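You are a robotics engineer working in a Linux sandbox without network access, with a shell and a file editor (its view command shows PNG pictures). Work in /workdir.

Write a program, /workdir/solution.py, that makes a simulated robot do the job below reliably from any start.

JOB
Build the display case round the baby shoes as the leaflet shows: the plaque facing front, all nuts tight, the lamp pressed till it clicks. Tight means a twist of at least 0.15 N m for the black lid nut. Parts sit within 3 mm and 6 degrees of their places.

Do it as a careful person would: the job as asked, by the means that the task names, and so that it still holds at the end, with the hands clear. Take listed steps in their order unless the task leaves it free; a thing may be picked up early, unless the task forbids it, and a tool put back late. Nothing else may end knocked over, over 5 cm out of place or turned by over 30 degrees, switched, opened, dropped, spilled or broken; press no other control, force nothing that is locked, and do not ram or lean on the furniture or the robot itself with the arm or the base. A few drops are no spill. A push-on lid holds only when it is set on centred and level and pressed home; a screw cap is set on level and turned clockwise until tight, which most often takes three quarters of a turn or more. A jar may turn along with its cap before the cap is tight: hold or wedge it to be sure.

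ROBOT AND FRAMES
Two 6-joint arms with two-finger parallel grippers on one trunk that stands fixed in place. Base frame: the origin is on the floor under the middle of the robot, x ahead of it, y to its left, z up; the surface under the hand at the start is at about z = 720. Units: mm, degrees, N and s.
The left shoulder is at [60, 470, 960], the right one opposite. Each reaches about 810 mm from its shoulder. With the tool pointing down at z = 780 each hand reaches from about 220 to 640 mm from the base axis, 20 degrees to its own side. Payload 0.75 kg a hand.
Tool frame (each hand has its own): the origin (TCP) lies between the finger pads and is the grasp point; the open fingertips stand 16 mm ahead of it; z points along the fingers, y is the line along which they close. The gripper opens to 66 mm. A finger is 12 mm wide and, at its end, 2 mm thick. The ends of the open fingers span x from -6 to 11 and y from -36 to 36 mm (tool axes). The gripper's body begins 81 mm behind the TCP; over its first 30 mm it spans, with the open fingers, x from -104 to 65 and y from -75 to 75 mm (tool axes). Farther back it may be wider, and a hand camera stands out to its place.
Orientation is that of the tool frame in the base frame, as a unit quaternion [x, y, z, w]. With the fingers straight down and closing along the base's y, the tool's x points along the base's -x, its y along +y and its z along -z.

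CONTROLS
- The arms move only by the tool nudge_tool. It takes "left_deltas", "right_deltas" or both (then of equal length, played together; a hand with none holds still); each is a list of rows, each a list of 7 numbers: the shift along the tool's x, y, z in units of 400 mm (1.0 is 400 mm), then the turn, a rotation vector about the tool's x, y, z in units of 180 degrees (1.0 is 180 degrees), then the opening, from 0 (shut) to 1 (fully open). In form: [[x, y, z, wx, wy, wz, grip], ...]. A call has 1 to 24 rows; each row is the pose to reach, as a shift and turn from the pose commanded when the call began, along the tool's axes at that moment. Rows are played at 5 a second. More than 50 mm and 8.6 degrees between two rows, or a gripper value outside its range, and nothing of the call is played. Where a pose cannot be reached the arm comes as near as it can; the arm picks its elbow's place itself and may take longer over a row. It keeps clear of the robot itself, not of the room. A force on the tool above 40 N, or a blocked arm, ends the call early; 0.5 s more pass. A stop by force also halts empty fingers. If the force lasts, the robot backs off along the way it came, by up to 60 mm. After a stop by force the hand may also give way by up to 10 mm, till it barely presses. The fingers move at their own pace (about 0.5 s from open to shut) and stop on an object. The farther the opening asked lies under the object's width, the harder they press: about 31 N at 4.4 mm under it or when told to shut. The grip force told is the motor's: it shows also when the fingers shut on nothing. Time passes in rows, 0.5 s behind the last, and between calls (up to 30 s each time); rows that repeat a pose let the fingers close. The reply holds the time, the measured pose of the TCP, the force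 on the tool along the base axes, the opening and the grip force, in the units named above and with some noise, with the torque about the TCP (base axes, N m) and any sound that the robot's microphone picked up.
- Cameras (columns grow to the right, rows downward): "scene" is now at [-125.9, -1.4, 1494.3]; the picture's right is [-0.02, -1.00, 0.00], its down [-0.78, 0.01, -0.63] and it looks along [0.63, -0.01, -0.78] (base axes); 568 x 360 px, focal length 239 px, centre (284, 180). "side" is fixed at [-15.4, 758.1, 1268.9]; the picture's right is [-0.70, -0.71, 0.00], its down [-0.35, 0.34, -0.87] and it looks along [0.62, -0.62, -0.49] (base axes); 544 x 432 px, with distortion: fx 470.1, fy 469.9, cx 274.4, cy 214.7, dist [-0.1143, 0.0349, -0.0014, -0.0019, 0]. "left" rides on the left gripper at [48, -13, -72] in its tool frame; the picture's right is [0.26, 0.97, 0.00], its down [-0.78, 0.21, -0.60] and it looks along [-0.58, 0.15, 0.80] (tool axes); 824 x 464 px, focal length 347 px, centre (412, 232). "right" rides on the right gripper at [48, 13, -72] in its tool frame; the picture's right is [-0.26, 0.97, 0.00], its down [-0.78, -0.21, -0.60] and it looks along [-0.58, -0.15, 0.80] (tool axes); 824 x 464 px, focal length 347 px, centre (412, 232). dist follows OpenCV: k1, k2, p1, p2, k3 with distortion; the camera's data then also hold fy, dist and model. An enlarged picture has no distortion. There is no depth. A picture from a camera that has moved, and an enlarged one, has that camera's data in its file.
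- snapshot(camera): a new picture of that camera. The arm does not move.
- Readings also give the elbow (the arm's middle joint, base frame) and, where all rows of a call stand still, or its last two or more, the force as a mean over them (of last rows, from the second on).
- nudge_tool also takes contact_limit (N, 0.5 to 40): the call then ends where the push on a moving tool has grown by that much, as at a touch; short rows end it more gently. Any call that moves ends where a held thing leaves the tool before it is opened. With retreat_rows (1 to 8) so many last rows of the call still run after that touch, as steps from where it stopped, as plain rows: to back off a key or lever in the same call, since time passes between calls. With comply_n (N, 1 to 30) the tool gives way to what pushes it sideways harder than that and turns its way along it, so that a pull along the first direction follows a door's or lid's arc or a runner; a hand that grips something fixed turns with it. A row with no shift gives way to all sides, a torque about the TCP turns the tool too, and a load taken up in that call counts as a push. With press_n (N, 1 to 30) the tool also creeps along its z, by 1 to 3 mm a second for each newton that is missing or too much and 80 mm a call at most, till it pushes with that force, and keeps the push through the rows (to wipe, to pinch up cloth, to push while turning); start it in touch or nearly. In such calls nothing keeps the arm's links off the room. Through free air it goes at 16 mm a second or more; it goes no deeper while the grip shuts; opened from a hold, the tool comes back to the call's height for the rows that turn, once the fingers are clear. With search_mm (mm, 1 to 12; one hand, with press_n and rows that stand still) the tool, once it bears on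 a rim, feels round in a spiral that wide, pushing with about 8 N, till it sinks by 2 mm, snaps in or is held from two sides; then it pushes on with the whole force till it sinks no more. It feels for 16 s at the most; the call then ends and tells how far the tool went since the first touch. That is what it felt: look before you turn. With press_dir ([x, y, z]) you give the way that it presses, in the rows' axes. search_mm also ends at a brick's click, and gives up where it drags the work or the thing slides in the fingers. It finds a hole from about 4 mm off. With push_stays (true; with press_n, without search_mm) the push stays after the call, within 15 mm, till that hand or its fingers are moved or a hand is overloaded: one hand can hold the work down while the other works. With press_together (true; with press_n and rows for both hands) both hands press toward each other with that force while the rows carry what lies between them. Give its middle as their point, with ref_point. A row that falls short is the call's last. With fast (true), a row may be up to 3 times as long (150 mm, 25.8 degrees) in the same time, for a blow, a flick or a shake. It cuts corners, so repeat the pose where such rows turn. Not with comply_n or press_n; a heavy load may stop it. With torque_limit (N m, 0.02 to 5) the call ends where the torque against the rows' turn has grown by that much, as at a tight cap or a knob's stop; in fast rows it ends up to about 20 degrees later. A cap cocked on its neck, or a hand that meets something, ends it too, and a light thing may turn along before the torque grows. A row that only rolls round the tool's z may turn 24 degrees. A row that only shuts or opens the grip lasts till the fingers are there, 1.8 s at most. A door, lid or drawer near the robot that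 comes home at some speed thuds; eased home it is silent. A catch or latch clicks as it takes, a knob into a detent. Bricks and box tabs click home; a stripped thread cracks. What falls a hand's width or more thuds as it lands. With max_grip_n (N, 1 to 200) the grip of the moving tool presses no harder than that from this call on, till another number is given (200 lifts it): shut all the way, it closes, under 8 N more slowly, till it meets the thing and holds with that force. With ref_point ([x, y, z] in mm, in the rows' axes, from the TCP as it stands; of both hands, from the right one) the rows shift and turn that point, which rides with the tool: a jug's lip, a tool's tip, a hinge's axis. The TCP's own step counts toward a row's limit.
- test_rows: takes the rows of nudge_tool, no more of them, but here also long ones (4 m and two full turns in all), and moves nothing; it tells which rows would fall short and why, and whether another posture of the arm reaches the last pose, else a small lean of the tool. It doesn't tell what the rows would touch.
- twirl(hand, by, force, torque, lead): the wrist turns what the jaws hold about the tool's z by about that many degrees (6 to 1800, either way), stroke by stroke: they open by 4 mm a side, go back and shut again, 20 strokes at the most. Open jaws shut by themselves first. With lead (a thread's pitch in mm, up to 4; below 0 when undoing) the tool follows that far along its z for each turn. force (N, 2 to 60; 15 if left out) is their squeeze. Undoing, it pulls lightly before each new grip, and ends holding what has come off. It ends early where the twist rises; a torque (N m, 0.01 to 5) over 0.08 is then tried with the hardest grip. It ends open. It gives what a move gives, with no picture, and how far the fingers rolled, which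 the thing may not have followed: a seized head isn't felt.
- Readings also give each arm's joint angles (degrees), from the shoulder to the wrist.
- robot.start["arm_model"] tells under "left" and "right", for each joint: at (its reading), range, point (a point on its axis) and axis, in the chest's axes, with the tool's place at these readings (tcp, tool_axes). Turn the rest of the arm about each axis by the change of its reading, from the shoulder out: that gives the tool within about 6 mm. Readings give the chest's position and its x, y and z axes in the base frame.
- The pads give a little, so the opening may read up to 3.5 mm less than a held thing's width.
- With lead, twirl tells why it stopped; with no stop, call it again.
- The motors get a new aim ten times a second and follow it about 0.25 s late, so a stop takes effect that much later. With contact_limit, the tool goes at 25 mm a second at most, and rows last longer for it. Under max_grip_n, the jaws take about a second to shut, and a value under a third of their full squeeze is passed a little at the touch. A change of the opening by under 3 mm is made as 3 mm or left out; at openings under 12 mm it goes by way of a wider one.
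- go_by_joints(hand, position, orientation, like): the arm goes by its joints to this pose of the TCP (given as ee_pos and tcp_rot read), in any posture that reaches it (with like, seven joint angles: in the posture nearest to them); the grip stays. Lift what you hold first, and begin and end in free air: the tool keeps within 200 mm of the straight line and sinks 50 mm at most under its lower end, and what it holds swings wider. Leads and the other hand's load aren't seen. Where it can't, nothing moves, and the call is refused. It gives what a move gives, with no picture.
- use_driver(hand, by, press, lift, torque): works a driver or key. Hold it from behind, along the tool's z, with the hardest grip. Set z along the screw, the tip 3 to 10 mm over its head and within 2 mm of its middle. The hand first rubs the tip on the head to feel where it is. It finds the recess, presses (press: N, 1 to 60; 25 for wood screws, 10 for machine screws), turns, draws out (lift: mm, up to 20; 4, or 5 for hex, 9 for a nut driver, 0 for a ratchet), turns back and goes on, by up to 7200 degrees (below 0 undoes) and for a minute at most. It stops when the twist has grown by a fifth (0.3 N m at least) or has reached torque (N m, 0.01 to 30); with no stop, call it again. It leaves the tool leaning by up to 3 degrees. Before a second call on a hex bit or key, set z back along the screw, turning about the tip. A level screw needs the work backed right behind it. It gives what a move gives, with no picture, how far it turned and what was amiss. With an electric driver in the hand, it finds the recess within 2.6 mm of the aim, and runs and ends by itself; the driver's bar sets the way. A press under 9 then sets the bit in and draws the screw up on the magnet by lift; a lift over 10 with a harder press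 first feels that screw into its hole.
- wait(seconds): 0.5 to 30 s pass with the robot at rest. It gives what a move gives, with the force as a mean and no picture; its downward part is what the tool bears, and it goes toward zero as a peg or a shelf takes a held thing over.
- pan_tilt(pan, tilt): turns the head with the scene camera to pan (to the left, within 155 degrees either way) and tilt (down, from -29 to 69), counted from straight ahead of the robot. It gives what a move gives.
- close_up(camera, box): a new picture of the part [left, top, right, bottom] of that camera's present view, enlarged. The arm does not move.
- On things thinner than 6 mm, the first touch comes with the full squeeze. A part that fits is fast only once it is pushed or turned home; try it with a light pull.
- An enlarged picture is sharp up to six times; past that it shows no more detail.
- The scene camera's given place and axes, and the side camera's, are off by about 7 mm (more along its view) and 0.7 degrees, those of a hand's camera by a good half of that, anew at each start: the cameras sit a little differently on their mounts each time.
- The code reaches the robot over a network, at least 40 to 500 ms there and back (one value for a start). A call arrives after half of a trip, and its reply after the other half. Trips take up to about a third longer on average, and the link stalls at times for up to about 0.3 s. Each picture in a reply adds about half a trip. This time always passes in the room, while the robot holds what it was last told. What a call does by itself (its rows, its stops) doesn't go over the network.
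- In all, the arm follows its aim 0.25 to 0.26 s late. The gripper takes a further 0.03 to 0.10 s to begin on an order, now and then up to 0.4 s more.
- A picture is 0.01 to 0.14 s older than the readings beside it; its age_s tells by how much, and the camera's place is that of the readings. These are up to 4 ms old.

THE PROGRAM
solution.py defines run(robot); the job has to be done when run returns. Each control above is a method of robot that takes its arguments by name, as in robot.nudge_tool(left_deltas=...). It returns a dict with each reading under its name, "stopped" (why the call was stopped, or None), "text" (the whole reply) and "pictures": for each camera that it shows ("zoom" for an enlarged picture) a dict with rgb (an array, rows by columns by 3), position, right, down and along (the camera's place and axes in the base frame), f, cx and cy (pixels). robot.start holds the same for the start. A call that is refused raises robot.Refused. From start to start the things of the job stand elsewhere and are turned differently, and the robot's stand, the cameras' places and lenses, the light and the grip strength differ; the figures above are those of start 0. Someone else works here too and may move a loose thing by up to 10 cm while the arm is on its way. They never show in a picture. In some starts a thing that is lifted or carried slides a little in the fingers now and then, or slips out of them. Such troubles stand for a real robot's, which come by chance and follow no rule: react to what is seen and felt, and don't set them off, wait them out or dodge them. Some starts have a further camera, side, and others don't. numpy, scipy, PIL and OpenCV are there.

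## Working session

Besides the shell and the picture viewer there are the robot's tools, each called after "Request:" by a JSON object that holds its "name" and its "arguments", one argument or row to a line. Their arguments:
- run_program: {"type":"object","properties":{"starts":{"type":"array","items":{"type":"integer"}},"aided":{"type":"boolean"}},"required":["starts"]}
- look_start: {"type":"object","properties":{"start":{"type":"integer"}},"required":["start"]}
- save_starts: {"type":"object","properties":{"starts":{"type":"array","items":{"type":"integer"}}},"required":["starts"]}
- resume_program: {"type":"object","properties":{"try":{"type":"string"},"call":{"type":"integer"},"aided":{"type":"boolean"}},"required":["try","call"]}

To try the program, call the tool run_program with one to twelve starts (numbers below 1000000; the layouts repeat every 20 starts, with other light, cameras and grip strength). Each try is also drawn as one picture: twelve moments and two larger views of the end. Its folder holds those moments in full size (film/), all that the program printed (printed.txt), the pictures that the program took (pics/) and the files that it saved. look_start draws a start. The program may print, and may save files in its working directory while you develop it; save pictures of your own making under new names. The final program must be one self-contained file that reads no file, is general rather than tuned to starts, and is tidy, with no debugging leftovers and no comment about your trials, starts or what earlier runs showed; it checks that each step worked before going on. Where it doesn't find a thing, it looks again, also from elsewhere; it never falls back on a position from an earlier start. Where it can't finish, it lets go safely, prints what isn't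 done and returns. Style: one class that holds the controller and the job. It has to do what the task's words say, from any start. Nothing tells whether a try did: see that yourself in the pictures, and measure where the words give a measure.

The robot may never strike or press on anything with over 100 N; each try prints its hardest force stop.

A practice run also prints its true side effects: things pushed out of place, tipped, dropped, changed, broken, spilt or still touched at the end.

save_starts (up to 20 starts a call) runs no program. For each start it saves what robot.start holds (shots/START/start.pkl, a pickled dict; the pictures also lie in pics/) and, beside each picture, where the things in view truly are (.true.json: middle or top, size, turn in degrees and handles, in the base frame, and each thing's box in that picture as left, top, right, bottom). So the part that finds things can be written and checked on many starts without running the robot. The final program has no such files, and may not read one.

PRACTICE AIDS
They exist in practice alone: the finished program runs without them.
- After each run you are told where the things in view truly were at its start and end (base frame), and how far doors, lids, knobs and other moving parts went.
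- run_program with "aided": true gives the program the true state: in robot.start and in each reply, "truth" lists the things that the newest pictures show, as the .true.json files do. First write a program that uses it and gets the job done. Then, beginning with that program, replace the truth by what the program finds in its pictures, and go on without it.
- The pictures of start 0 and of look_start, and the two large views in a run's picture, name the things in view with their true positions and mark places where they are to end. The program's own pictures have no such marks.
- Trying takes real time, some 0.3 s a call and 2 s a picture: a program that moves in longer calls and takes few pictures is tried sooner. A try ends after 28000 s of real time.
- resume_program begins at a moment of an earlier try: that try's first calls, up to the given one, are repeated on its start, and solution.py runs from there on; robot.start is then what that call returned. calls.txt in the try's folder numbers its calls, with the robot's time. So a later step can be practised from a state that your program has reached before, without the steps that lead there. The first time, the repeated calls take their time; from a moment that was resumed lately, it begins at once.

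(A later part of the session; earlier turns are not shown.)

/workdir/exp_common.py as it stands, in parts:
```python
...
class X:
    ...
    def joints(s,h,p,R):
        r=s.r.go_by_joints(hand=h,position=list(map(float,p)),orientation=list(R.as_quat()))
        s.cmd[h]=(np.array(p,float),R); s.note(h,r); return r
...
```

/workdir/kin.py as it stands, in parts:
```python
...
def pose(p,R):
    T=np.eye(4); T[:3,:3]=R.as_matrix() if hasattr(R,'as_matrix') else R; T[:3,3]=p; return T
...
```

View /tmp/a.png

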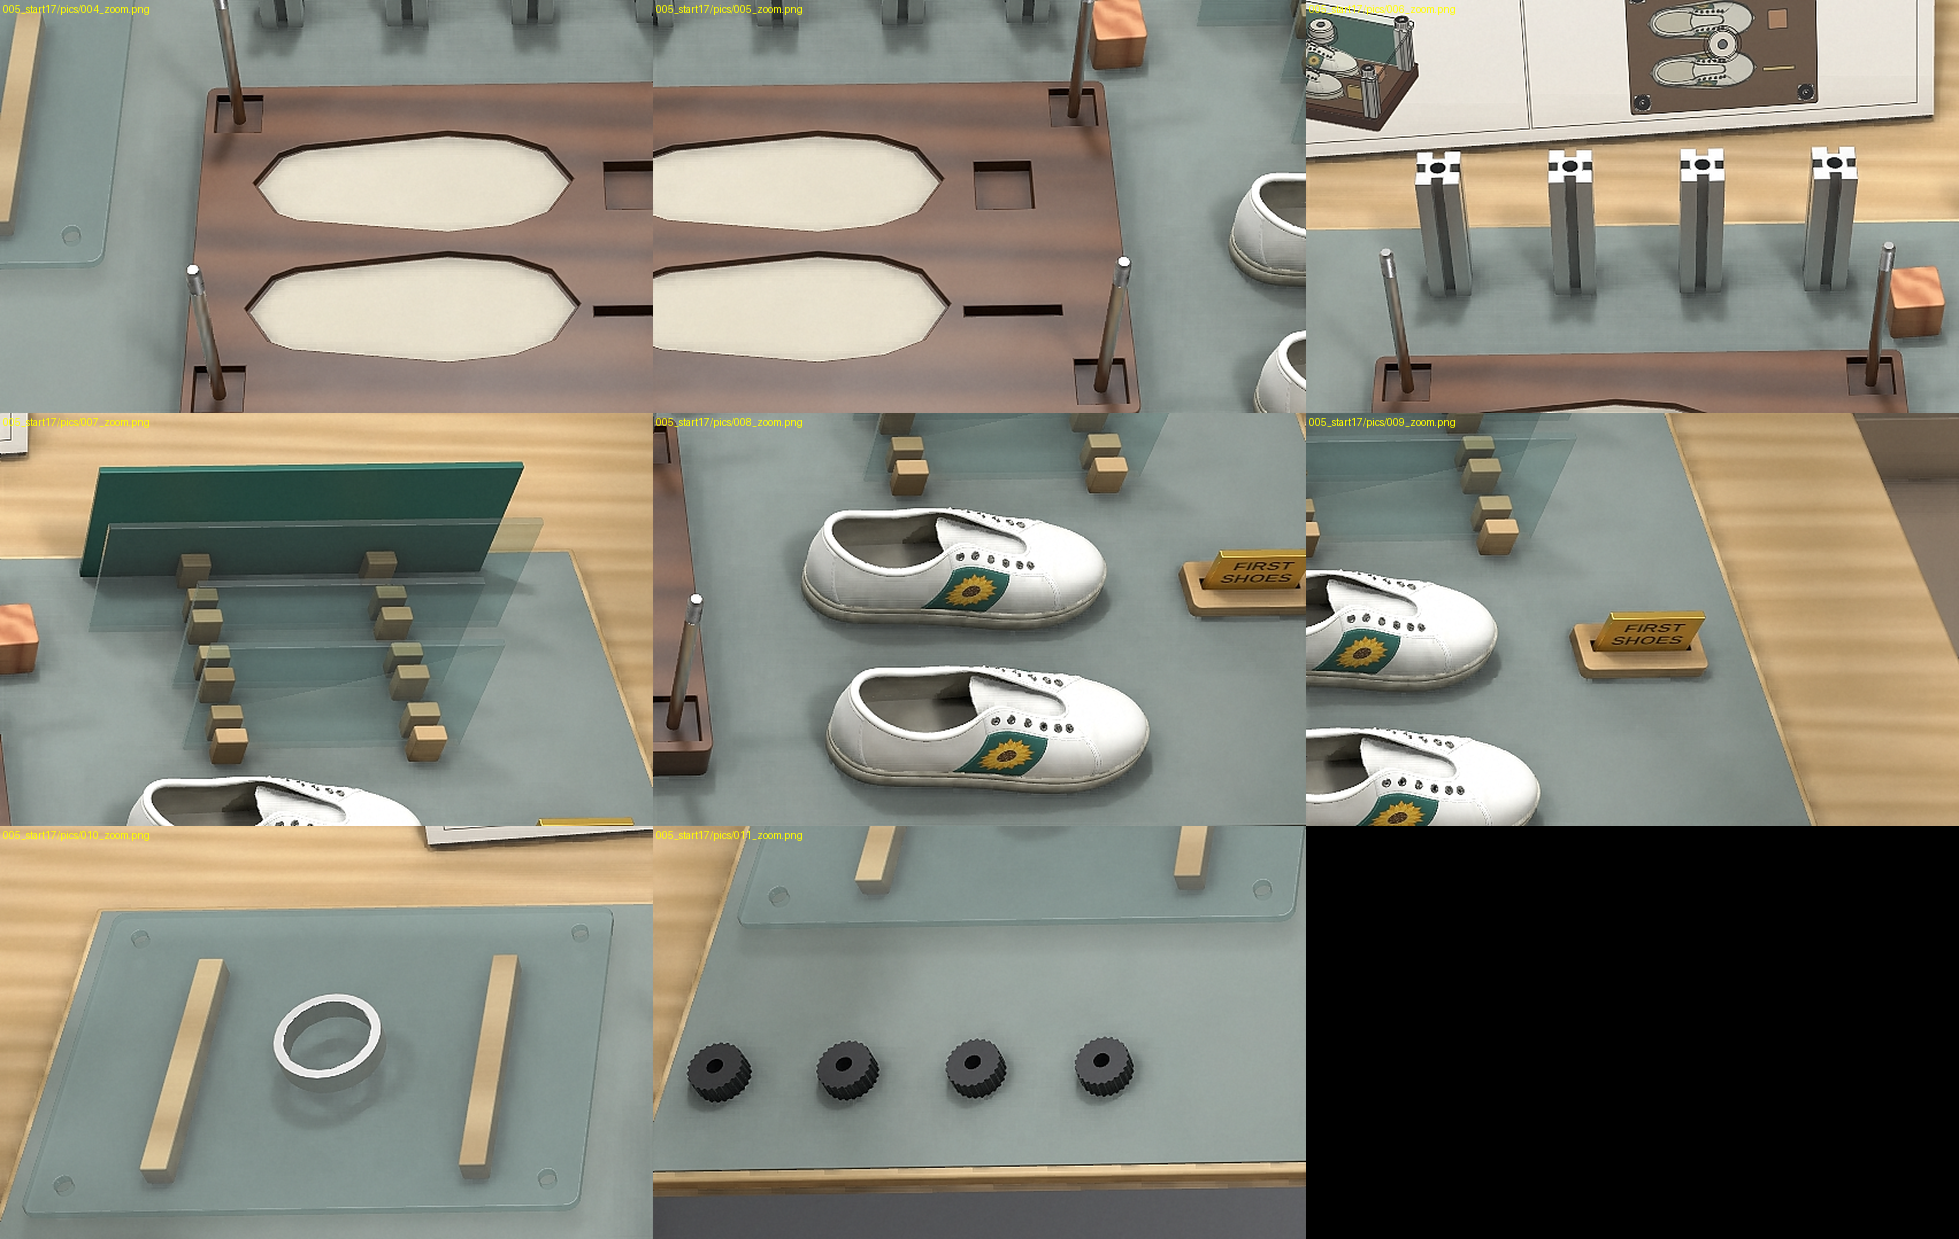

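```bash
cd /workdir; cat > dev.py <<'EOF'
import numpy as np, cv2, pickle
from kin import *
np.set_printoptions(precision=2,suppress=True,linewidth=200)
def campose(p): 
    R=np.array([p['right'],p['down'],p['along']],float).T
    u,_,v=np.linalg.svd(R); return pose(p['position'],u@v)
def proj(p,P,C=None):
    C=campose(p) if C is None else C
    c=(np.asarray(P,float)-C[:3,3])@C[:3,:3]
    return np.stack([p['f']*c[...,0]/c[...,2]+p['cx']-.5,p['f']*c[...,1]/c[...,2]+p['cy']-.5],-1)
def unproj(p,uv,z,C=None):
    C=campose(p) if C is None else C
    uv=np.asarray(uv,float)
    d=np.stack([(uv[...,0]+.5-p['cx'])/p['f'],(uv[...,1]+.5-p['cy'])/p['f'],np.ones(uv.shape[:-1])],-1)@C[:3,:3].T
    return C[:3,3]+d*((z-C[2,3])/d[...,2])[...,None]
def rect(pics,o,ex,ey,w,h,s,Cs=None,grid=10):
    "o: centre; ex: picture right; ey: picture down"
    u,v=np.meshgrid((np.arange(int(w*s))-w*s/2)/s,(np.arange(int(h*s))-h*s/2)/s)
    P=np.array(o,float)+u[...,None]*np.array(ex)+v[...,None]*np.array(ey)
    out=np.zeros(u.shape+(3,),np.uint8)
    for i,p in enumerate(pics):
        m=proj(p,P,None if Cs is None else Cs[i]).astype(np.float32)
        im=cv2.remap(p['rgb'],m[...,0],m[...,1],cv2.INTER_CUBIC)
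        ok=(m[...,0]>1)&(m[...,1]>1)&(m[...,0]<p['rgb'].shape[1]-2)&(m[...,1]<p['rgb'].shape[0]-2)
        out[ok]=im[ok]
    if grid:
        for g in range(-int(w/2//grid),int(w/2//grid)+1):
            for k in range(-int(h/2//grid),int(h/2//grid)+1):
                c=(int(w*s/2+g*grid*s),int(h*s/2+k*grid*s)); cv2.circle(out,c,1,(0,255,255) if g%5 or k%5 else (255,0,0),-1)
            if g%2==0: cv2.putText(out,str(g*grid),(int(w*s/2+g*grid*s)-10,12),0,.4,(255,255,0))
        for k in range(-int(h/2//grid),int(h/2//grid)+1):
            if k%2==0: cv2.putText(out,str(k*grid),(2,int(h*s/2+k*grid*s)+4),0,.4,(255,255,0))
    return out
def save(f,im): cv2.imwrite(f,np.ascontiguousarray(im[...,::-1]))
def load(r): return pickle.load(open(f'runs/{r}/log.pkl','rb'))
EOF
python3 - <<'EOF'
from dev import *
from scipy.optimize import least_squares
d=load('005_start17'); S=d['shots']
# hand-read points of the tile with the posts / panel, pixel coords in the montage /1.15
pts=[(3,(1438-1306,167),(495,90,811)),(3,(1570-1306,166),(495,30,811)),(3,(1702-1306,164),(495,-30,811)),(3,(1834-1306,162),(495,-90,811)),
(8,(715-653,1066-826),(278,392,741)),(8,(844-653,1064-826),(278,339,741)),(8,(973-653,1062-826),(278,286,741)),(7,(327,1036-826),(428,280,759)),
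(4,(100,467-413),(520,-171.5,805)),(4,(523,462-413),(520,-368.5,805)),(6,(1612-1306,612-413),(350,-345,762)),(6,(1705-1306,611-413),(350,-385,762))]
C0=campose(S[0])
def C(x): return C0@pose(x[:3],Rot.from_rotvec(x[3:]))
def res(x): return np.concatenate([proj(S[i],P,C(x))-(np.array(u)+.5)/1.15+.5 for i,u,P in pts]+[x[:3]/20])
r=least_squares(res,np.zeros(6)); print(r.x[:3],np.degrees(r.x[3:]),r.fun)
Cs=C(r.x); pickle.dump(Cs,open('/tmp/Cs17.pkl','wb'))
save('/tmp/a.png',rect(S[1:3],[350,0,748],[0,-1,0],[-1,0,0],260,190,6,[Cs,Cs]))
EOF
```

```text
[ 1.05  4.83 -1.59] [ 0.83 -0.07  0.33] [-0.16  0.86  0.22  0.2   0.52  0.41  0.74  0.62 -0.13 -0.11 -0.23 -0.   -0.41  0.11  0.31 -0.68 -0.38 -0.36  0.38 -0.88 -0.46  0.05 -0.28 -0.23  0.05  0.24 -0.08]
```

View /tmp/a.png

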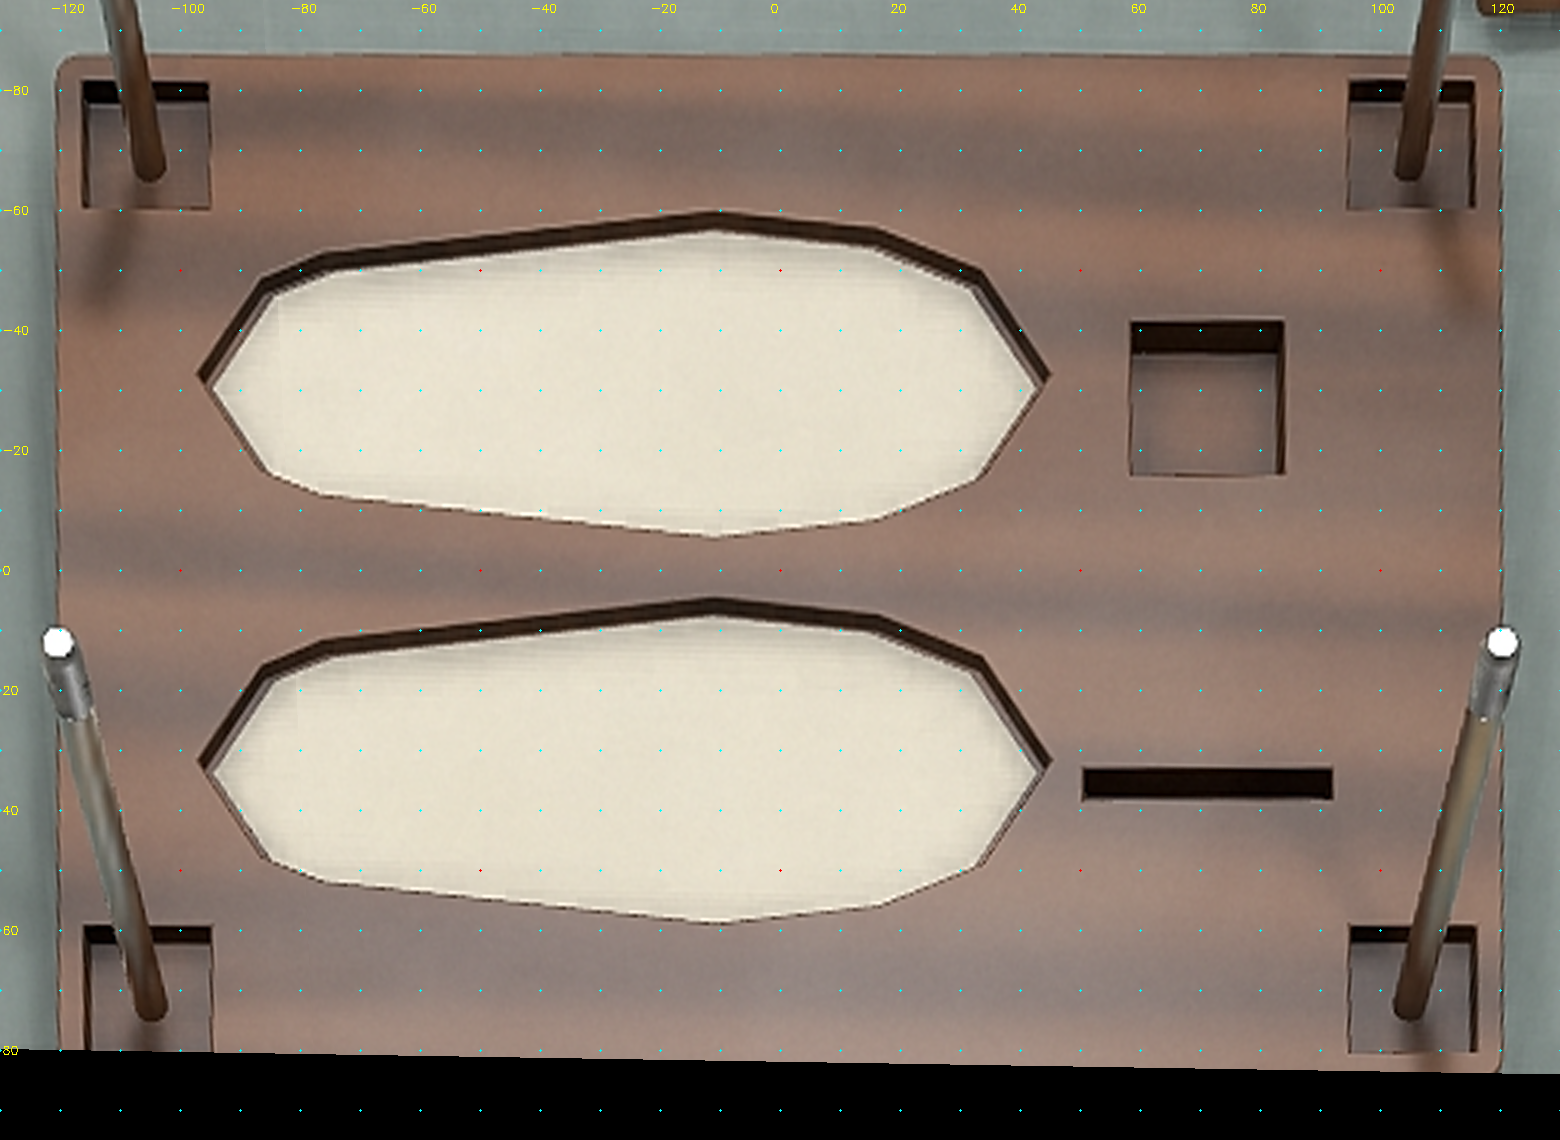

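```bash
cd /workdir; mkdir -p src; cat > src/a_geom.py <<'EOF'
import numpy as np
import cv2
from types import SimpleNamespace as Record
from scipy.spatial.transform import Rotation

X, Y, Z = np.eye(3)
DEG = np.pi / 180


# ---------------------------------------------------------------- frames

def frame(position=(0, 0, 0), turn=None):
    """A 4x4 pose from a position and a rotation matrix or rotation vector."""
    pose = np.eye(4)
    pose[:3, 3] = position
    if turn is not None:
        turn = np.asarray(turn, float)
        pose[:3, :3] = turn if turn.ndim == 2 else cv2.Rodrigues(turn)[0]
    return pose


def shift(x=0.0, y=0.0, z=0.0):
    return frame((x, y, z))


def spin(axis, degrees):
    return frame(turn=np.asarray(axis) * degrees * DEG)


def inverse(pose):
    back = pose[:3, :3].T
    return frame(-back @ pose[:3, 3], back)


def apply(pose, points):
    return np.asarray(points, float) @ pose[:3, :3].T + pose[:3, 3]


def nudged(pose, step):
    """The pose shifted by step[:3] (mm) and turned by step[3:] (degrees) in its own axes."""
    return pose @ frame(step[:3], np.asarray(step[3:]) * DEG)


def step_between(a, b):
    """The step with which nudged() leads from pose a to pose b."""
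    change = inverse(a) @ b
    return np.r_[change[:3, 3], Rotation.from_matrix(change[:3, :3]).as_rotvec() / DEG]


def unit(vector):
    vector = np.asarray(vector, float)
    return vector / np.maximum(np.linalg.norm(vector, axis=-1, keepdims=True), 1e-9)
EOF
cat > src/b_edges.py <<'EOF'


# ---------------------------------------------------------------- edge models

# How a thing's colour differs from its surroundings; ANY where that is not known.
ANY, BRIGHT, DARK = np.zeros(3), np.ones(3) / 3 ** 0.5, -np.ones(3) / 3 ** 0.5
REDDISH, YELLOWISH = np.array([1.2, -1.2, 0.0]), np.array([0.8, 0.4, -1.2])
SHARP, SMOOTH, ALWAYS = range(3)


def edges(starts, ends, face_a, face_b, tone=ANY, kind=SHARP, crease=BRIGHT, weight=1.0):
    """Rows of: start, end, the two faces' normals, outline tone, tone of face a against b, kind, weight."""
    columns = [np.broadcast_to(np.asarray(c, float), (len(starts), 3))
               for c in (starts, ends, face_a, face_b, tone, crease)]
    return np.hstack(columns + [np.tile([kind, weight], (len(starts), 1))])


def rectangle(length, width, x=0.0, y=0.0):
    return np.array([[1, 1], [-1, 1], [-1, -1], [1, -1]]) * [length / 2, width / 2] + [x, y]


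def circle(radius, x=0.0, y=0.0, sides=24):
    angles = np.arange(sides) * 2 * np.pi / sides
    return np.c_[np.cos(angles), np.sin(angles)] * radius + [x, y]


def loop(outline, z):
    """The corners of an anticlockwise outline, the corners after them, and the sides' outward normals."""
    corners = np.c_[outline, np.full(len(outline), float(z))]
    following = np.roll(corners, -1, 0)
    return corners, following, unit(np.cross(following - corners, Z))


def prism(outline, low, high, tone=ANY, clear=False, weight=1.0):
    top, top_next, normals = loop(outline, high)
    foot, foot_next, _ = loop(outline, low)
    kind = ALWAYS if clear else SHARP
    upright = SMOOTH if len(outline) > 16 else kind
    return np.vstack([edges(top, top_next, Z, normals, tone, kind, ANY if clear else BRIGHT, weight),
                      edges(foot, foot_next, -Z, normals, tone, kind, ANY, weight),
                      edges(foot, top, normals, np.roll(normals, 1, 0), tone, upright, ANY, weight)])


def rim(outline, z, tone=ANY, weight=1.0):
    """The upper edge of a hole or recess."""
    corners, following, normals = loop(outline, z)
    return edges(corners, following, Z, -normals, tone, weight=weight)


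def patch(outline, z, tone, weight=1.0):
    """The border of a flat patch of colour."""
    corners, following, normals = loop(outline, z)
    return edges(corners, following, Z, -normals, tone, ALWAYS, -tone, weight) * np.r_[np.ones(15), -np.ones(3), 1, 1]


def block(size, x=0.0, y=0.0, low=0.0):
    """A box that stands on the height low: its frame and half sizes."""
    return shift(x, y, low + size[2] / 2), np.array(size, float) / 2


def hidden(eye, points, boxes):
    """Which points the boxes hide from the eye."""
    covered = np.zeros(len(points), bool)
    rays = points - eye
    rays = rays - 0.8 * unit(rays)
    for pose, half in boxes:
        origin = (eye - pose[:3, 3]) @ pose[:3, :3]
        local = rays @ pose[:3, :3]
        local[np.abs(local) < 1e-9] = 1e-9
        first, second = (-half - origin) / local, (half - origin) / local
        enter, leave = np.minimum(first, second).max(1), np.maximum(first, second).min(1)
        covered |= (enter < leave) & (enter < 1) & (leave > 0)
    return covered


def project(view, points):
    """Pixels of points given in the camera's frame."""
    return points[..., :2] / np.maximum(points[..., 2:], 1.0) * view.f + view.centre


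def visible_samples(view, model, pose, boxes, spacing):
    """Points along the model's visible edges; pose and boxes are given in the camera's frame."""
    eye = inverse(pose)[:3, 3]
    middle = (model[:, :3] + model[:, 3:6]) / 2
    front_a = np.sum(unit(eye - middle) * model[:, 6:9], 1) > 0
    front_b = np.sum(unit(eye - middle) * model[:, 9:12], 1) > 0
    kind = model[:, 18]
    shown = (kind == ALWAYS) | (front_a != front_b) | (front_a & (kind == SHARP))
    model, crease = model[shown], (front_a & front_b)[shown]
    ends = apply(pose, model[:, :6].reshape(-1, 2, 3))
    length = np.linalg.norm(np.diff(project(view, ends), axis=1)[:, 0], axis=1)
    length = np.where(ends[..., 2].min(1) < 10, 800, np.minimum(length, 3000))
    counts = np.maximum(np.round(length / spacing), length > 2).astype(int)
    index = np.repeat(np.arange(len(model)), counts)
    along = (np.arange(len(index)) - np.repeat(np.cumsum(counts) - counts, counts) + 0.5) / counts[index]
    rows, crease = model[index], crease[index, None]
    direction = unit(rows[:, 3:6] - rows[:, :3])
    points = rows[:, :3] + (rows[:, 3:6] - rows[:, :3]) * along[:, None]
    seen = apply(pose, points)
    pixels = project(view, seen)
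    tangents = unit(project(view, apply(pose, points + 0.1 * direction)) - pixels)
    normals = tangents[:, ::-1] * [-1, 1]
    within_a = np.cross(direction, rows[:, 6:9])
    within_a *= -np.sign(np.sum(within_a * rows[:, 9:12], 1, keepdims=True))
    inward = np.where(crease, within_a, -unit(rows[:, 6:9] + rows[:, 9:12]))
    normals *= np.sign(np.sum((project(view, apply(pose, points + 0.1 * inward)) - pixels) * normals, 1, keepdims=True))
    height, width = view.image.shape[:2]
    keep = (seen[:, 2] > 10) & np.all((pixels > 3) & (pixels < [width - 4, height - 4]), 1)
    keep[keep] = ~hidden(np.zeros(3), seen[keep], boxes)
    if view.mask is not None:
        keep[keep] = ~view.mask[pixels[keep, 1].astype(int), pixels[keep, 0].astype(int)]
    share = np.minimum(length[index] / counts[index] / spacing, 1.0)
    return Record(points=points[keep], pixels=pixels[keep], normals=normals[keep], row=np.flatnonzero(shown)[index][keep],
                  tones=np.where(crease, rows[:, 15:18], rows[:, 12:15])[keep], weights=(rows[:, 19] * share)[keep],
                  span=np.minimum(length[index] / counts[index], spacing)[keep])


def edge_candidates(view, samples, reach, faint, keep=4):
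    """For each sample the offsets along its normal of the nearby picture edges, and their worth (0 to 1)."""
    stride = 1.0 if reach > 12 else 0.5
    offsets = np.arange(-reach - 2, reach + 2.01, stride)
    tangents = samples.normals[:, ::-1] * [-1, 1] * samples.span[:, None]
    profile = 0.0
    for along in (-0.4, -0.2, 0.0, 0.2, 0.4):
        grid = (samples.pixels + along * tangents)[:, None] + samples.normals[:, None] * offsets[None, :, None]
        profile = profile + cv2.remap(view.image, grid.astype(np.float32), None, cv2.INTER_LINEAR,
                                      borderMode=cv2.BORDER_REPLICATE).astype(np.float32) / 5
    profile = cv2.GaussianBlur(profile, (0, 1), max(0.7, reach / 25) / stride)
    slope = np.gradient(profile, stride, axis=1)
    signed = np.einsum('ijk,ik->ij', slope, samples.tones)
    strength = np.where(samples.tones.any(1)[:, None], signed, np.linalg.norm(slope, axis=2))
    before, here, after = strength[:, :-2], strength[:, 1:-1], strength[:, 2:]
    peaks = np.where((here > before) & (here >= after), np.maximum(here, 0), 0)
    best = np.argsort(-peaks, 1)[:, :keep]
    before, here, after, peaks = (np.take_along_axis(a, best, 1) for a in (before, here, after, peaks))
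    refined = np.clip(0.5 * (before - after) / np.minimum(before - 2 * here + after, -1e-6), -0.5, 0.5)
    worth = peaks ** 2 / (peaks ** 2 + faint ** 2)
    return offsets[1:-1][best] + refined * stride, worth * np.sqrt(peaks / np.maximum(peaks[:, :1], 1e-6))


def fit_edges(terms, place, count, start=None, spacing=9.0, tries=1500, noise=0.6):
    """Finds the parameters that lay edge models onto pictures.

    terms: records of view, model, boxes (in the camera's frame) and faint (the least contrast).
    place(x): each term's pose in its camera's frame; x has the prior N(0, 1).
    """
    x = np.zeros(count) if start is None else np.array(start, float)
    spread = np.eye(count) * (1.0 if start is None else 0.01)
    random = np.random.default_rng(0)
    result = None
    for stage in range(6):
        poses = place(x)
        moved = [place(x + 1e-3 * axis) for axis in np.eye(count)]
        found = []
        for k, term in enumerate(terms):
            samples = visible_samples(term.view, term.model, poses[k], term.boxes, spacing)
            if len(samples.points) == 0:
                continue
            slopes = np.stack([np.sum((project(term.view, apply(other[k], samples.points)) - samples.pixels)
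                                      * samples.normals, 1) * 1e3 for other in moved], 1)
            sigma = np.sqrt(np.percentile(np.sum(slopes @ spread * slopes, 1), 75))
            reach = float(np.clip(np.ceil(2.5 * sigma), 4, 90))
            found.append((slopes, *edge_candidates(term.view, samples, reach, term.faint, 4 if reach < 20 else 8),
                          samples.weights, np.full(len(slopes), k), np.full(len(slopes), reach), samples))
        if not found:
            return Record(x=x, spread=np.eye(count), match=np.zeros(len(terms)), support=np.zeros(len(terms)), found=[])
        slopes, weights, owner, reach = (np.concatenate([f[i] for f in found]) for i in (0, 3, 4, 5))
        offsets, worth = (np.vstack([np.pad(f[i], ((0, 0), (0, 8 - f[i].shape[1]))) for f in found]) for i in (1, 2))

        def agreement(steps, width, some=slice(None)):
            gaps = (steps @ slopes[some].T)[..., None] - offsets[some]
            return worth[some] * np.exp(-0.5 * (gaps / width) ** 2)

        def merit(steps, width, some=slice(None)):
            near = agreement(steps.astype(np.float32), np.float32(width), some).max(-1)
            return near @ weights[some] * (weights.sum() / weights[some].sum()) - 0.5 * np.sum((x + steps) ** 2, -1)

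        def settle(step, width, last):
            while True:
                for _ in range(3):
                    near = agreement(step, width)
                    near = near / (near.sum(1, keepdims=True) + 0.15) * weights[:, None] / max(width, noise) ** 2
                    information = slopes.T * near.sum(1) @ slopes + np.eye(count)
                    step = np.linalg.solve(information, slopes.T @ np.sum(near * offsets, 1) - x)
                if width <= last:
                    return step, information
                width = max(last, width * 0.6)

        widest = reach.max()
        last = max(0.7, widest / 20)
        seeds = np.zeros((1, count))
        if widest > 5:
            draws = random.multivariate_normal(np.zeros(count), spread, tries)
            some = random.permutation(len(slopes))[:120]
            seeds = np.vstack([seeds, draws[np.argsort(-merit(draws, widest / 7, some))[:8]]])
        settled = [settle(seed, max(widest / 6, 1.2), last) for seed in seeds]
        step, information = max(settled, key=lambda s: merit(s[0], last * 1.3))
        near = agreement(step, 1.0).max(1) * weights
        support = np.bincount(owner, near, len(terms))
        x = x + step
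        result = Record(x=x, spread=np.linalg.inv(information), support=support, found=found, step=step,
                        match=support / np.maximum(np.bincount(owner, weights, len(terms)), 1e-6))
        if widest <= 5 and np.percentile(np.abs(slopes @ step), 90) < 1.0:
            break
        spread = spread / 12 + result.spread if widest > 14 else result.spread
    return result
EOF
cat > lib.py <<'EOF'
import glob,os
_here=os.path.dirname(os.path.abspath(__file__))
for _f in sorted(glob.glob(_here+'/src/[a-e]_*.py')): exec(compile(open(_f).read(),_f,'exec'))
import pickle
np.set_printoptions(precision=2,suppress=True,linewidth=200)
def mkview(p,mask=None):
    R=np.array([p['right'],p['down'],p['along']],float).T; u,_,v=np.linalg.svd(R)
    return Record(image=p['rgb'],f=p['f'],centre=np.array([p['cx'],p['cy']])-.5,pose=frame(p['position'],u@v),mask=mask)
def save(f,im): cv2.imwrite(f,np.ascontiguousarray(im[...,::-1]))
def load(r): return pickle.load(open(f'{_here}/runs/{r}/log.pkl','rb'))
def overlay(view,items,scale=1,im=None):
    im=cv2.resize(view.image,None,fx=scale,fy=scale,interpolation=cv2.INTER_CUBIC) if im is None else im
    for it in items:
        model,pose=it[:2]; boxes=it[2] if len(it)>2 else []; col=it[3] if len(it)>3 else (0,255,0)
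        s=visible_samples(view,model,pose,boxes,4/scale)
        for u in ((s.pixels+.5)*scale-.5).round().astype(int): im[u[1],u[0]]=col
    return im
def grid(ims,cols):
    h=max(i.shape[0] for i in ims); w=max(i.shape[1] for i in ims); rows=-(-len(ims)//cols)
    M=np.zeros((h*rows,w*cols,3),np.uint8)
    for k,i in enumerate(ims): M[k//cols*h:k//cols*h+i.shape[0],k%cols*w:k%cols*w+i.shape[1]]=i
    return M
EOF
cat > m0.py <<'EOF'
from lib import *
G0=dict(w1=16.1,w2=20.2,w3=27.05,w4=24.2,w5=17.4,y0=96.7,y1=86.2,y2=75.8,y3=11,y4=-16.3,y5=-33.1,y6=-45,sx=32,H=20,pr=21.3,cr=25.6,cx=28,cy=-71,sw=5.3,sl=41.5,slx=-36,sly=-71,rr=2.5,tr=3,rt=93,th=79,px=70,py=105)
def basemodel(g):
    g=Record(**g); side=np.array([[0,g.y6],[g.w5,g.y5],[g.w4,g.y4],[g.w3,g.y3],[g.w2,g.y2],[g.w1,g.y1],[0,g.y0]])
    sole=np.vstack([side,side[-2:0:-1]*[-1,1]])
    out=np.array([[85,116],[81,120],[-81,120],[-85,116],[-85,-116],[-81,-120],[81,-120],[85,-116]])
    o=prism(out,-g.H,0,REDDISH); o=o[np.linalg.norm(o[:,:3]-o[:,3:6],axis=1)>30]
    m=[o]+[rim(sole+[s*g.sx,0],0,DARK) for s in(1,-1)]+[rim(rectangle(g.cr,g.cr,g.cx,g.cy),0),rim(rectangle(g.sw,g.sl,g.slx,g.sly),0,BRIGHT)]
    for a in(1,-1):
        for b in(1,-1):
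            m+=[rim(rectangle(g.pr,g.pr,a*g.px,b*g.py),0),prism(circle(g.rr,a*g.px,b*g.py),5,g.th-2)[48:],prism(circle(g.tr,a*g.px,b*g.py),g.th+1,g.rt-2)[48:]]
    return np.vstack(m)
def darkmask(im):
    m=(cv2.GaussianBlur(im,(0,0),1.5).max(2)<0.30*np.percentile(im.max(2),80)).astype(np.uint8)
    m=cv2.morphologyEx(m,cv2.MORPH_OPEN,np.ones((15,15),np.uint8))
    n,l,st,_=cv2.connectedComponentsWithStats(m); m=(st[:,4]>8000)[l]&(l>0)
    return cv2.dilate(m.astype(np.uint8),np.ones((13,13),np.uint8))>0
OFF={17:(-150,-100),11:(-100,-100),15:(-100,-100),6:(-50,-150)}
EOF
cat > t1.py <<'EOF'
from m0 import *
import time,sys
M=basemodel(G0); out={}
for st in (17,11,15,6):
    d=load(f'005_start{st}'); B=shift(500+OFF[st][0],100+OFF[st][1],750); ims=[]
    for i,s in enumerate(d['shots']):
        if s['cam']=='scene': continue
        v=mkview(s,darkmask(s['rgb'])); sig=np.array([8,8,8,2.5,2.5,2.5])
        place=lambda x:[inverse(nudged(v.pose,x*sig))@B]
        t=time.time(); r=fit_edges([Record(view=v,model=M,boxes=[],faint=4)],place,6)
        C=nudged(v.pose,r.x*sig); out[st,i]=(C,r.match[0],r.support[0])
        if st==17: print(i,s['cam'],r.x*sig,'m',r.match,r.support,'sd',np.sqrt(np.diag(r.spread))*sig,'%.2f'%(time.time()-t))
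        ims.append(overlay(v,[(M,place(r.x)[0])]))
    print(st,np.array([out[k][1] for k in out if k[0]==st]))
    if st==17: save('/tmp/a.png',grid(ims[:6],2))
pickle.dump(out,open('/tmp/fits.pkl','wb'))
EOF
python3 t1.py
```

```text
9 right [-10.46   3.43  -1.97   1.72   0.67  -3.41] m [0.86] [193.62] sd [0.49 0.34 0.21 0.07 0.09 0.05] 0.15
10 right [-10.72  -2.22  -8.84   1.94   3.23  -1.87] m [0.89] [169.3] sd [0.61 0.8  0.46 0.11 0.1  0.1 ] 0.10
11 right [-9.    6.41 -0.48  1.21  0.02 -3.58] m [0.86] [187.36] sd [0.75 0.55 0.22 0.11 0.12 0.05] 0.10
12 right [-7.96  5.41  1.27  0.98  0.51 -4.04] m [0.85] [141.43] sd [0.46 0.86 0.7  0.16 0.1  0.07] 0.09
13 right [-10.58   0.09  -4.27   2.27   2.29  -2.9 ] m [0.82] [202.6] sd [0.56 0.58 0.26 0.1  0.11 0.07] 0.07
14 right [-10.23   6.32  -0.74   1.15   0.22  -3.54] m [0.87] [222.92] sd [0.65 0.52 0.2  0.1  0.11 0.05] 0.18
15 right [-9.64  5.24 -2.12  1.55  0.08 -3.31] m [0.85] [201.05] sd [0.51 0.4  0.26 0.08 0.1  0.05] 0.15
16 right [-9.87  4.    0.82  1.54  0.9  -4.  ] m [0.82] [168.53] sd [0.4  0.79 0.32 0.13 0.08 0.05] 0.11
17 right [-10.53   0.73  -4.36   1.7    0.87  -3.37] m [0.88] [185.2] sd [0.54 0.73 0.31 0.17 0.11 0.06] 0.07
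18 right [-13.63  -3.56  -3.41   1.77   1.47  -3.35] m [0.76] [193.29] sd [0.59 0.62 0.26 0.09 0.09 0.07] 0.07
19 right [-6.9   6.01  0.45  0.2   0.09 -3.76] m [0.88] [212.44] sd [0.43 0.4  0.16 0.1  0.09 0.04] 0.10
20 right [-13.34   0.34  -2.36   1.15   0.71  -3.66] m [0.83] [224.07] sd [0.49 0.58 0.39 0.11 0.1  0.05] 0.07
21 right [-5.28  6.11  0.16  0.02 -0.39 -3.63] m [0.89] [183.3] sd [0.57 0.59 0.21 0.13 0.11 0.04] 0.06
22 right [-9.65 -1.46 -6.19  1.84  3.36 -1.63] m [0.84] [176.93] sd [0.27 0.32 0.11 0.07 0.06 0.05] 0.07
23 right [-8.43  4.76  4.17 -0.76  0.42 -3.91] m [0.82] [253.28] sd [0.35 0.56 0.29 0.08 0.06 0.05] 0.10
24 right [-12.23   4.21  -1.02   1.7    0.89  -3.01] m [0.83] [163.9] sd [0.65 0.46 0.38 0.09 0.11 0.06] 0.09
25 left [ 4.97  5.04 11.98  2.56  3.72 -0.78] m [0.81] [234.69] sd [0.2  0.53 0.37 0.09 0.05 0.05] 0.10
26 left [ 9.34  0.58  0.69  3.33 -0.29 -2.5 ] m [0.78] [191.39] sd [0.63 0.71 0.2  0.13 0.12 0.06] 0.07
27 left [ 7.36  8.85  5.74  3.79  1.43 -1.86] m [0.87] [190.45] sd [0.79 0.47 0.27 0.09 0.14 0.07] 0.09
28 left [ 1.73 10.78  9.36  3.29  3.9  -0.49] m [0.78] [136.96] sd [0.41 0.81 0.34 0.15 0.09 0.07] 0.09
29 left [ 5.9  -8.12 -3.01  1.73 -0.8  -3.55] m [0.82] [146.33] sd [0.67 0.78 0.37 0.18 0.12 0.12] 0.07
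30 left [-10.41  11.77  12.95   1.16   4.22   1.04] m [0.83] [192.62] sd [0.56 0.35 0.26 0.07 0.11 0.05] 0.10
31 left [ 9.72  4.41  2.69  3.9   0.41 -2.24] m [0.83] [171.38] sd [0.49 0.44 0.16 0.1  0.1  0.05] 0.10
32 left [12.21  6.07  2.24  4.22  0.15 -1.95] m [0.86] [281.71] sd [0.47 0.4  0.18 0.08 0.09 0.04] 0.08
33 left [ 4.5  -1.44  3.08 -0.48 -0.68 -4.46] m [0.78] [176.56] sd [0.31 0.41 0.21 0.08 0.06 0.05] 0.09
34 left [ 7.21 -4.82 -3.28  1.17 -1.71 -3.94] m [0.76] [183.6] sd [0.37 0.31 0.14 0.06 0.08 0.05] 0.10
35 left [ 9.68  1.63  1.05  3.32 -0.14 -3.19] m [0.84] [197.78] sd [0.35 0.28 0.16 0.08 0.07 0.04] 0.10
36 left [ 9.71 -1.38  4.1   3.66  1.7  -2.85] m [0.77] [193.9] sd [0.3  0.56 0.21 0.09 0.06 0.06] 0.07
37 left [ 9.66  8.44  5.97  4.21  1.37 -0.97] m [0.8] [195.05] sd [0.68 0.54 0.31 0.09 0.12 0.06] 0.07
38 left [ 9.35 -4.9  -3.08  2.69 -1.24 -3.43] m [0.85] [226.97] sd [0.31 0.56 0.25 0.11 0.07 0.05] 0.10
39 left [ 9.68 -2.68  1.47  3.01 -0.21 -3.8 ] m [0.79] [188.74] sd [0.32 0.39 0.26 0.1  0.07 0.05] 0.10
40 left [-7.1  -9.65 -4.69 -2.64  0.59 -2.96] m [0.71] [220.34] sd [0.42 0.43 0.13 0.08 0.07 0.05] 0.12
17 [0.86 0.89 0.86 0.85 0.82 0.87 0.85 0.82 0.88 0.76 0.88 0.83 0.89 0.84 0.82 0.83 0.81 0.78 0.87 0.78 0.82 0.83 0.83 0.86 0.78 0.76 0.84 0.77 0.8  0.85 0.79 0.71]
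11 [0.85 0.84 0.85 0.82 0.78 0.83 0.79 0.73 0.85 0.78 0.8  0.82 0.8  0.83 0.78 0.79 0.8  0.8  0.83 0.84 0.85 0.74 0.79 0.8  0.75 0.71 0.82 0.76 0.81 0.84 0.77 0.73]
15 [0.84 0.83 0.84 0.81 0.79 0.84 0.76 0.72 0.83 0.82 0.73 0.81 0.82 0.8  0.7  0.79 0.82 0.84 0.86 0.87 0.89 0.78 0.83 0.83 0.79 0.8  0.86 0.78 0.83 0.85 0.82 0.75]
6 [0.86 0.73 0.88 0.83 0.8  0.84 0.82 0.86 0.81 0.7  0.86 0.85 0.77 0.81 0.84 0.8  0.85 0.77 0.88 0.85 0.74 0.61 0.76 0.83 0.72 0.8  0.79 0.81 0.75 0.73 0.72 0.78]
```

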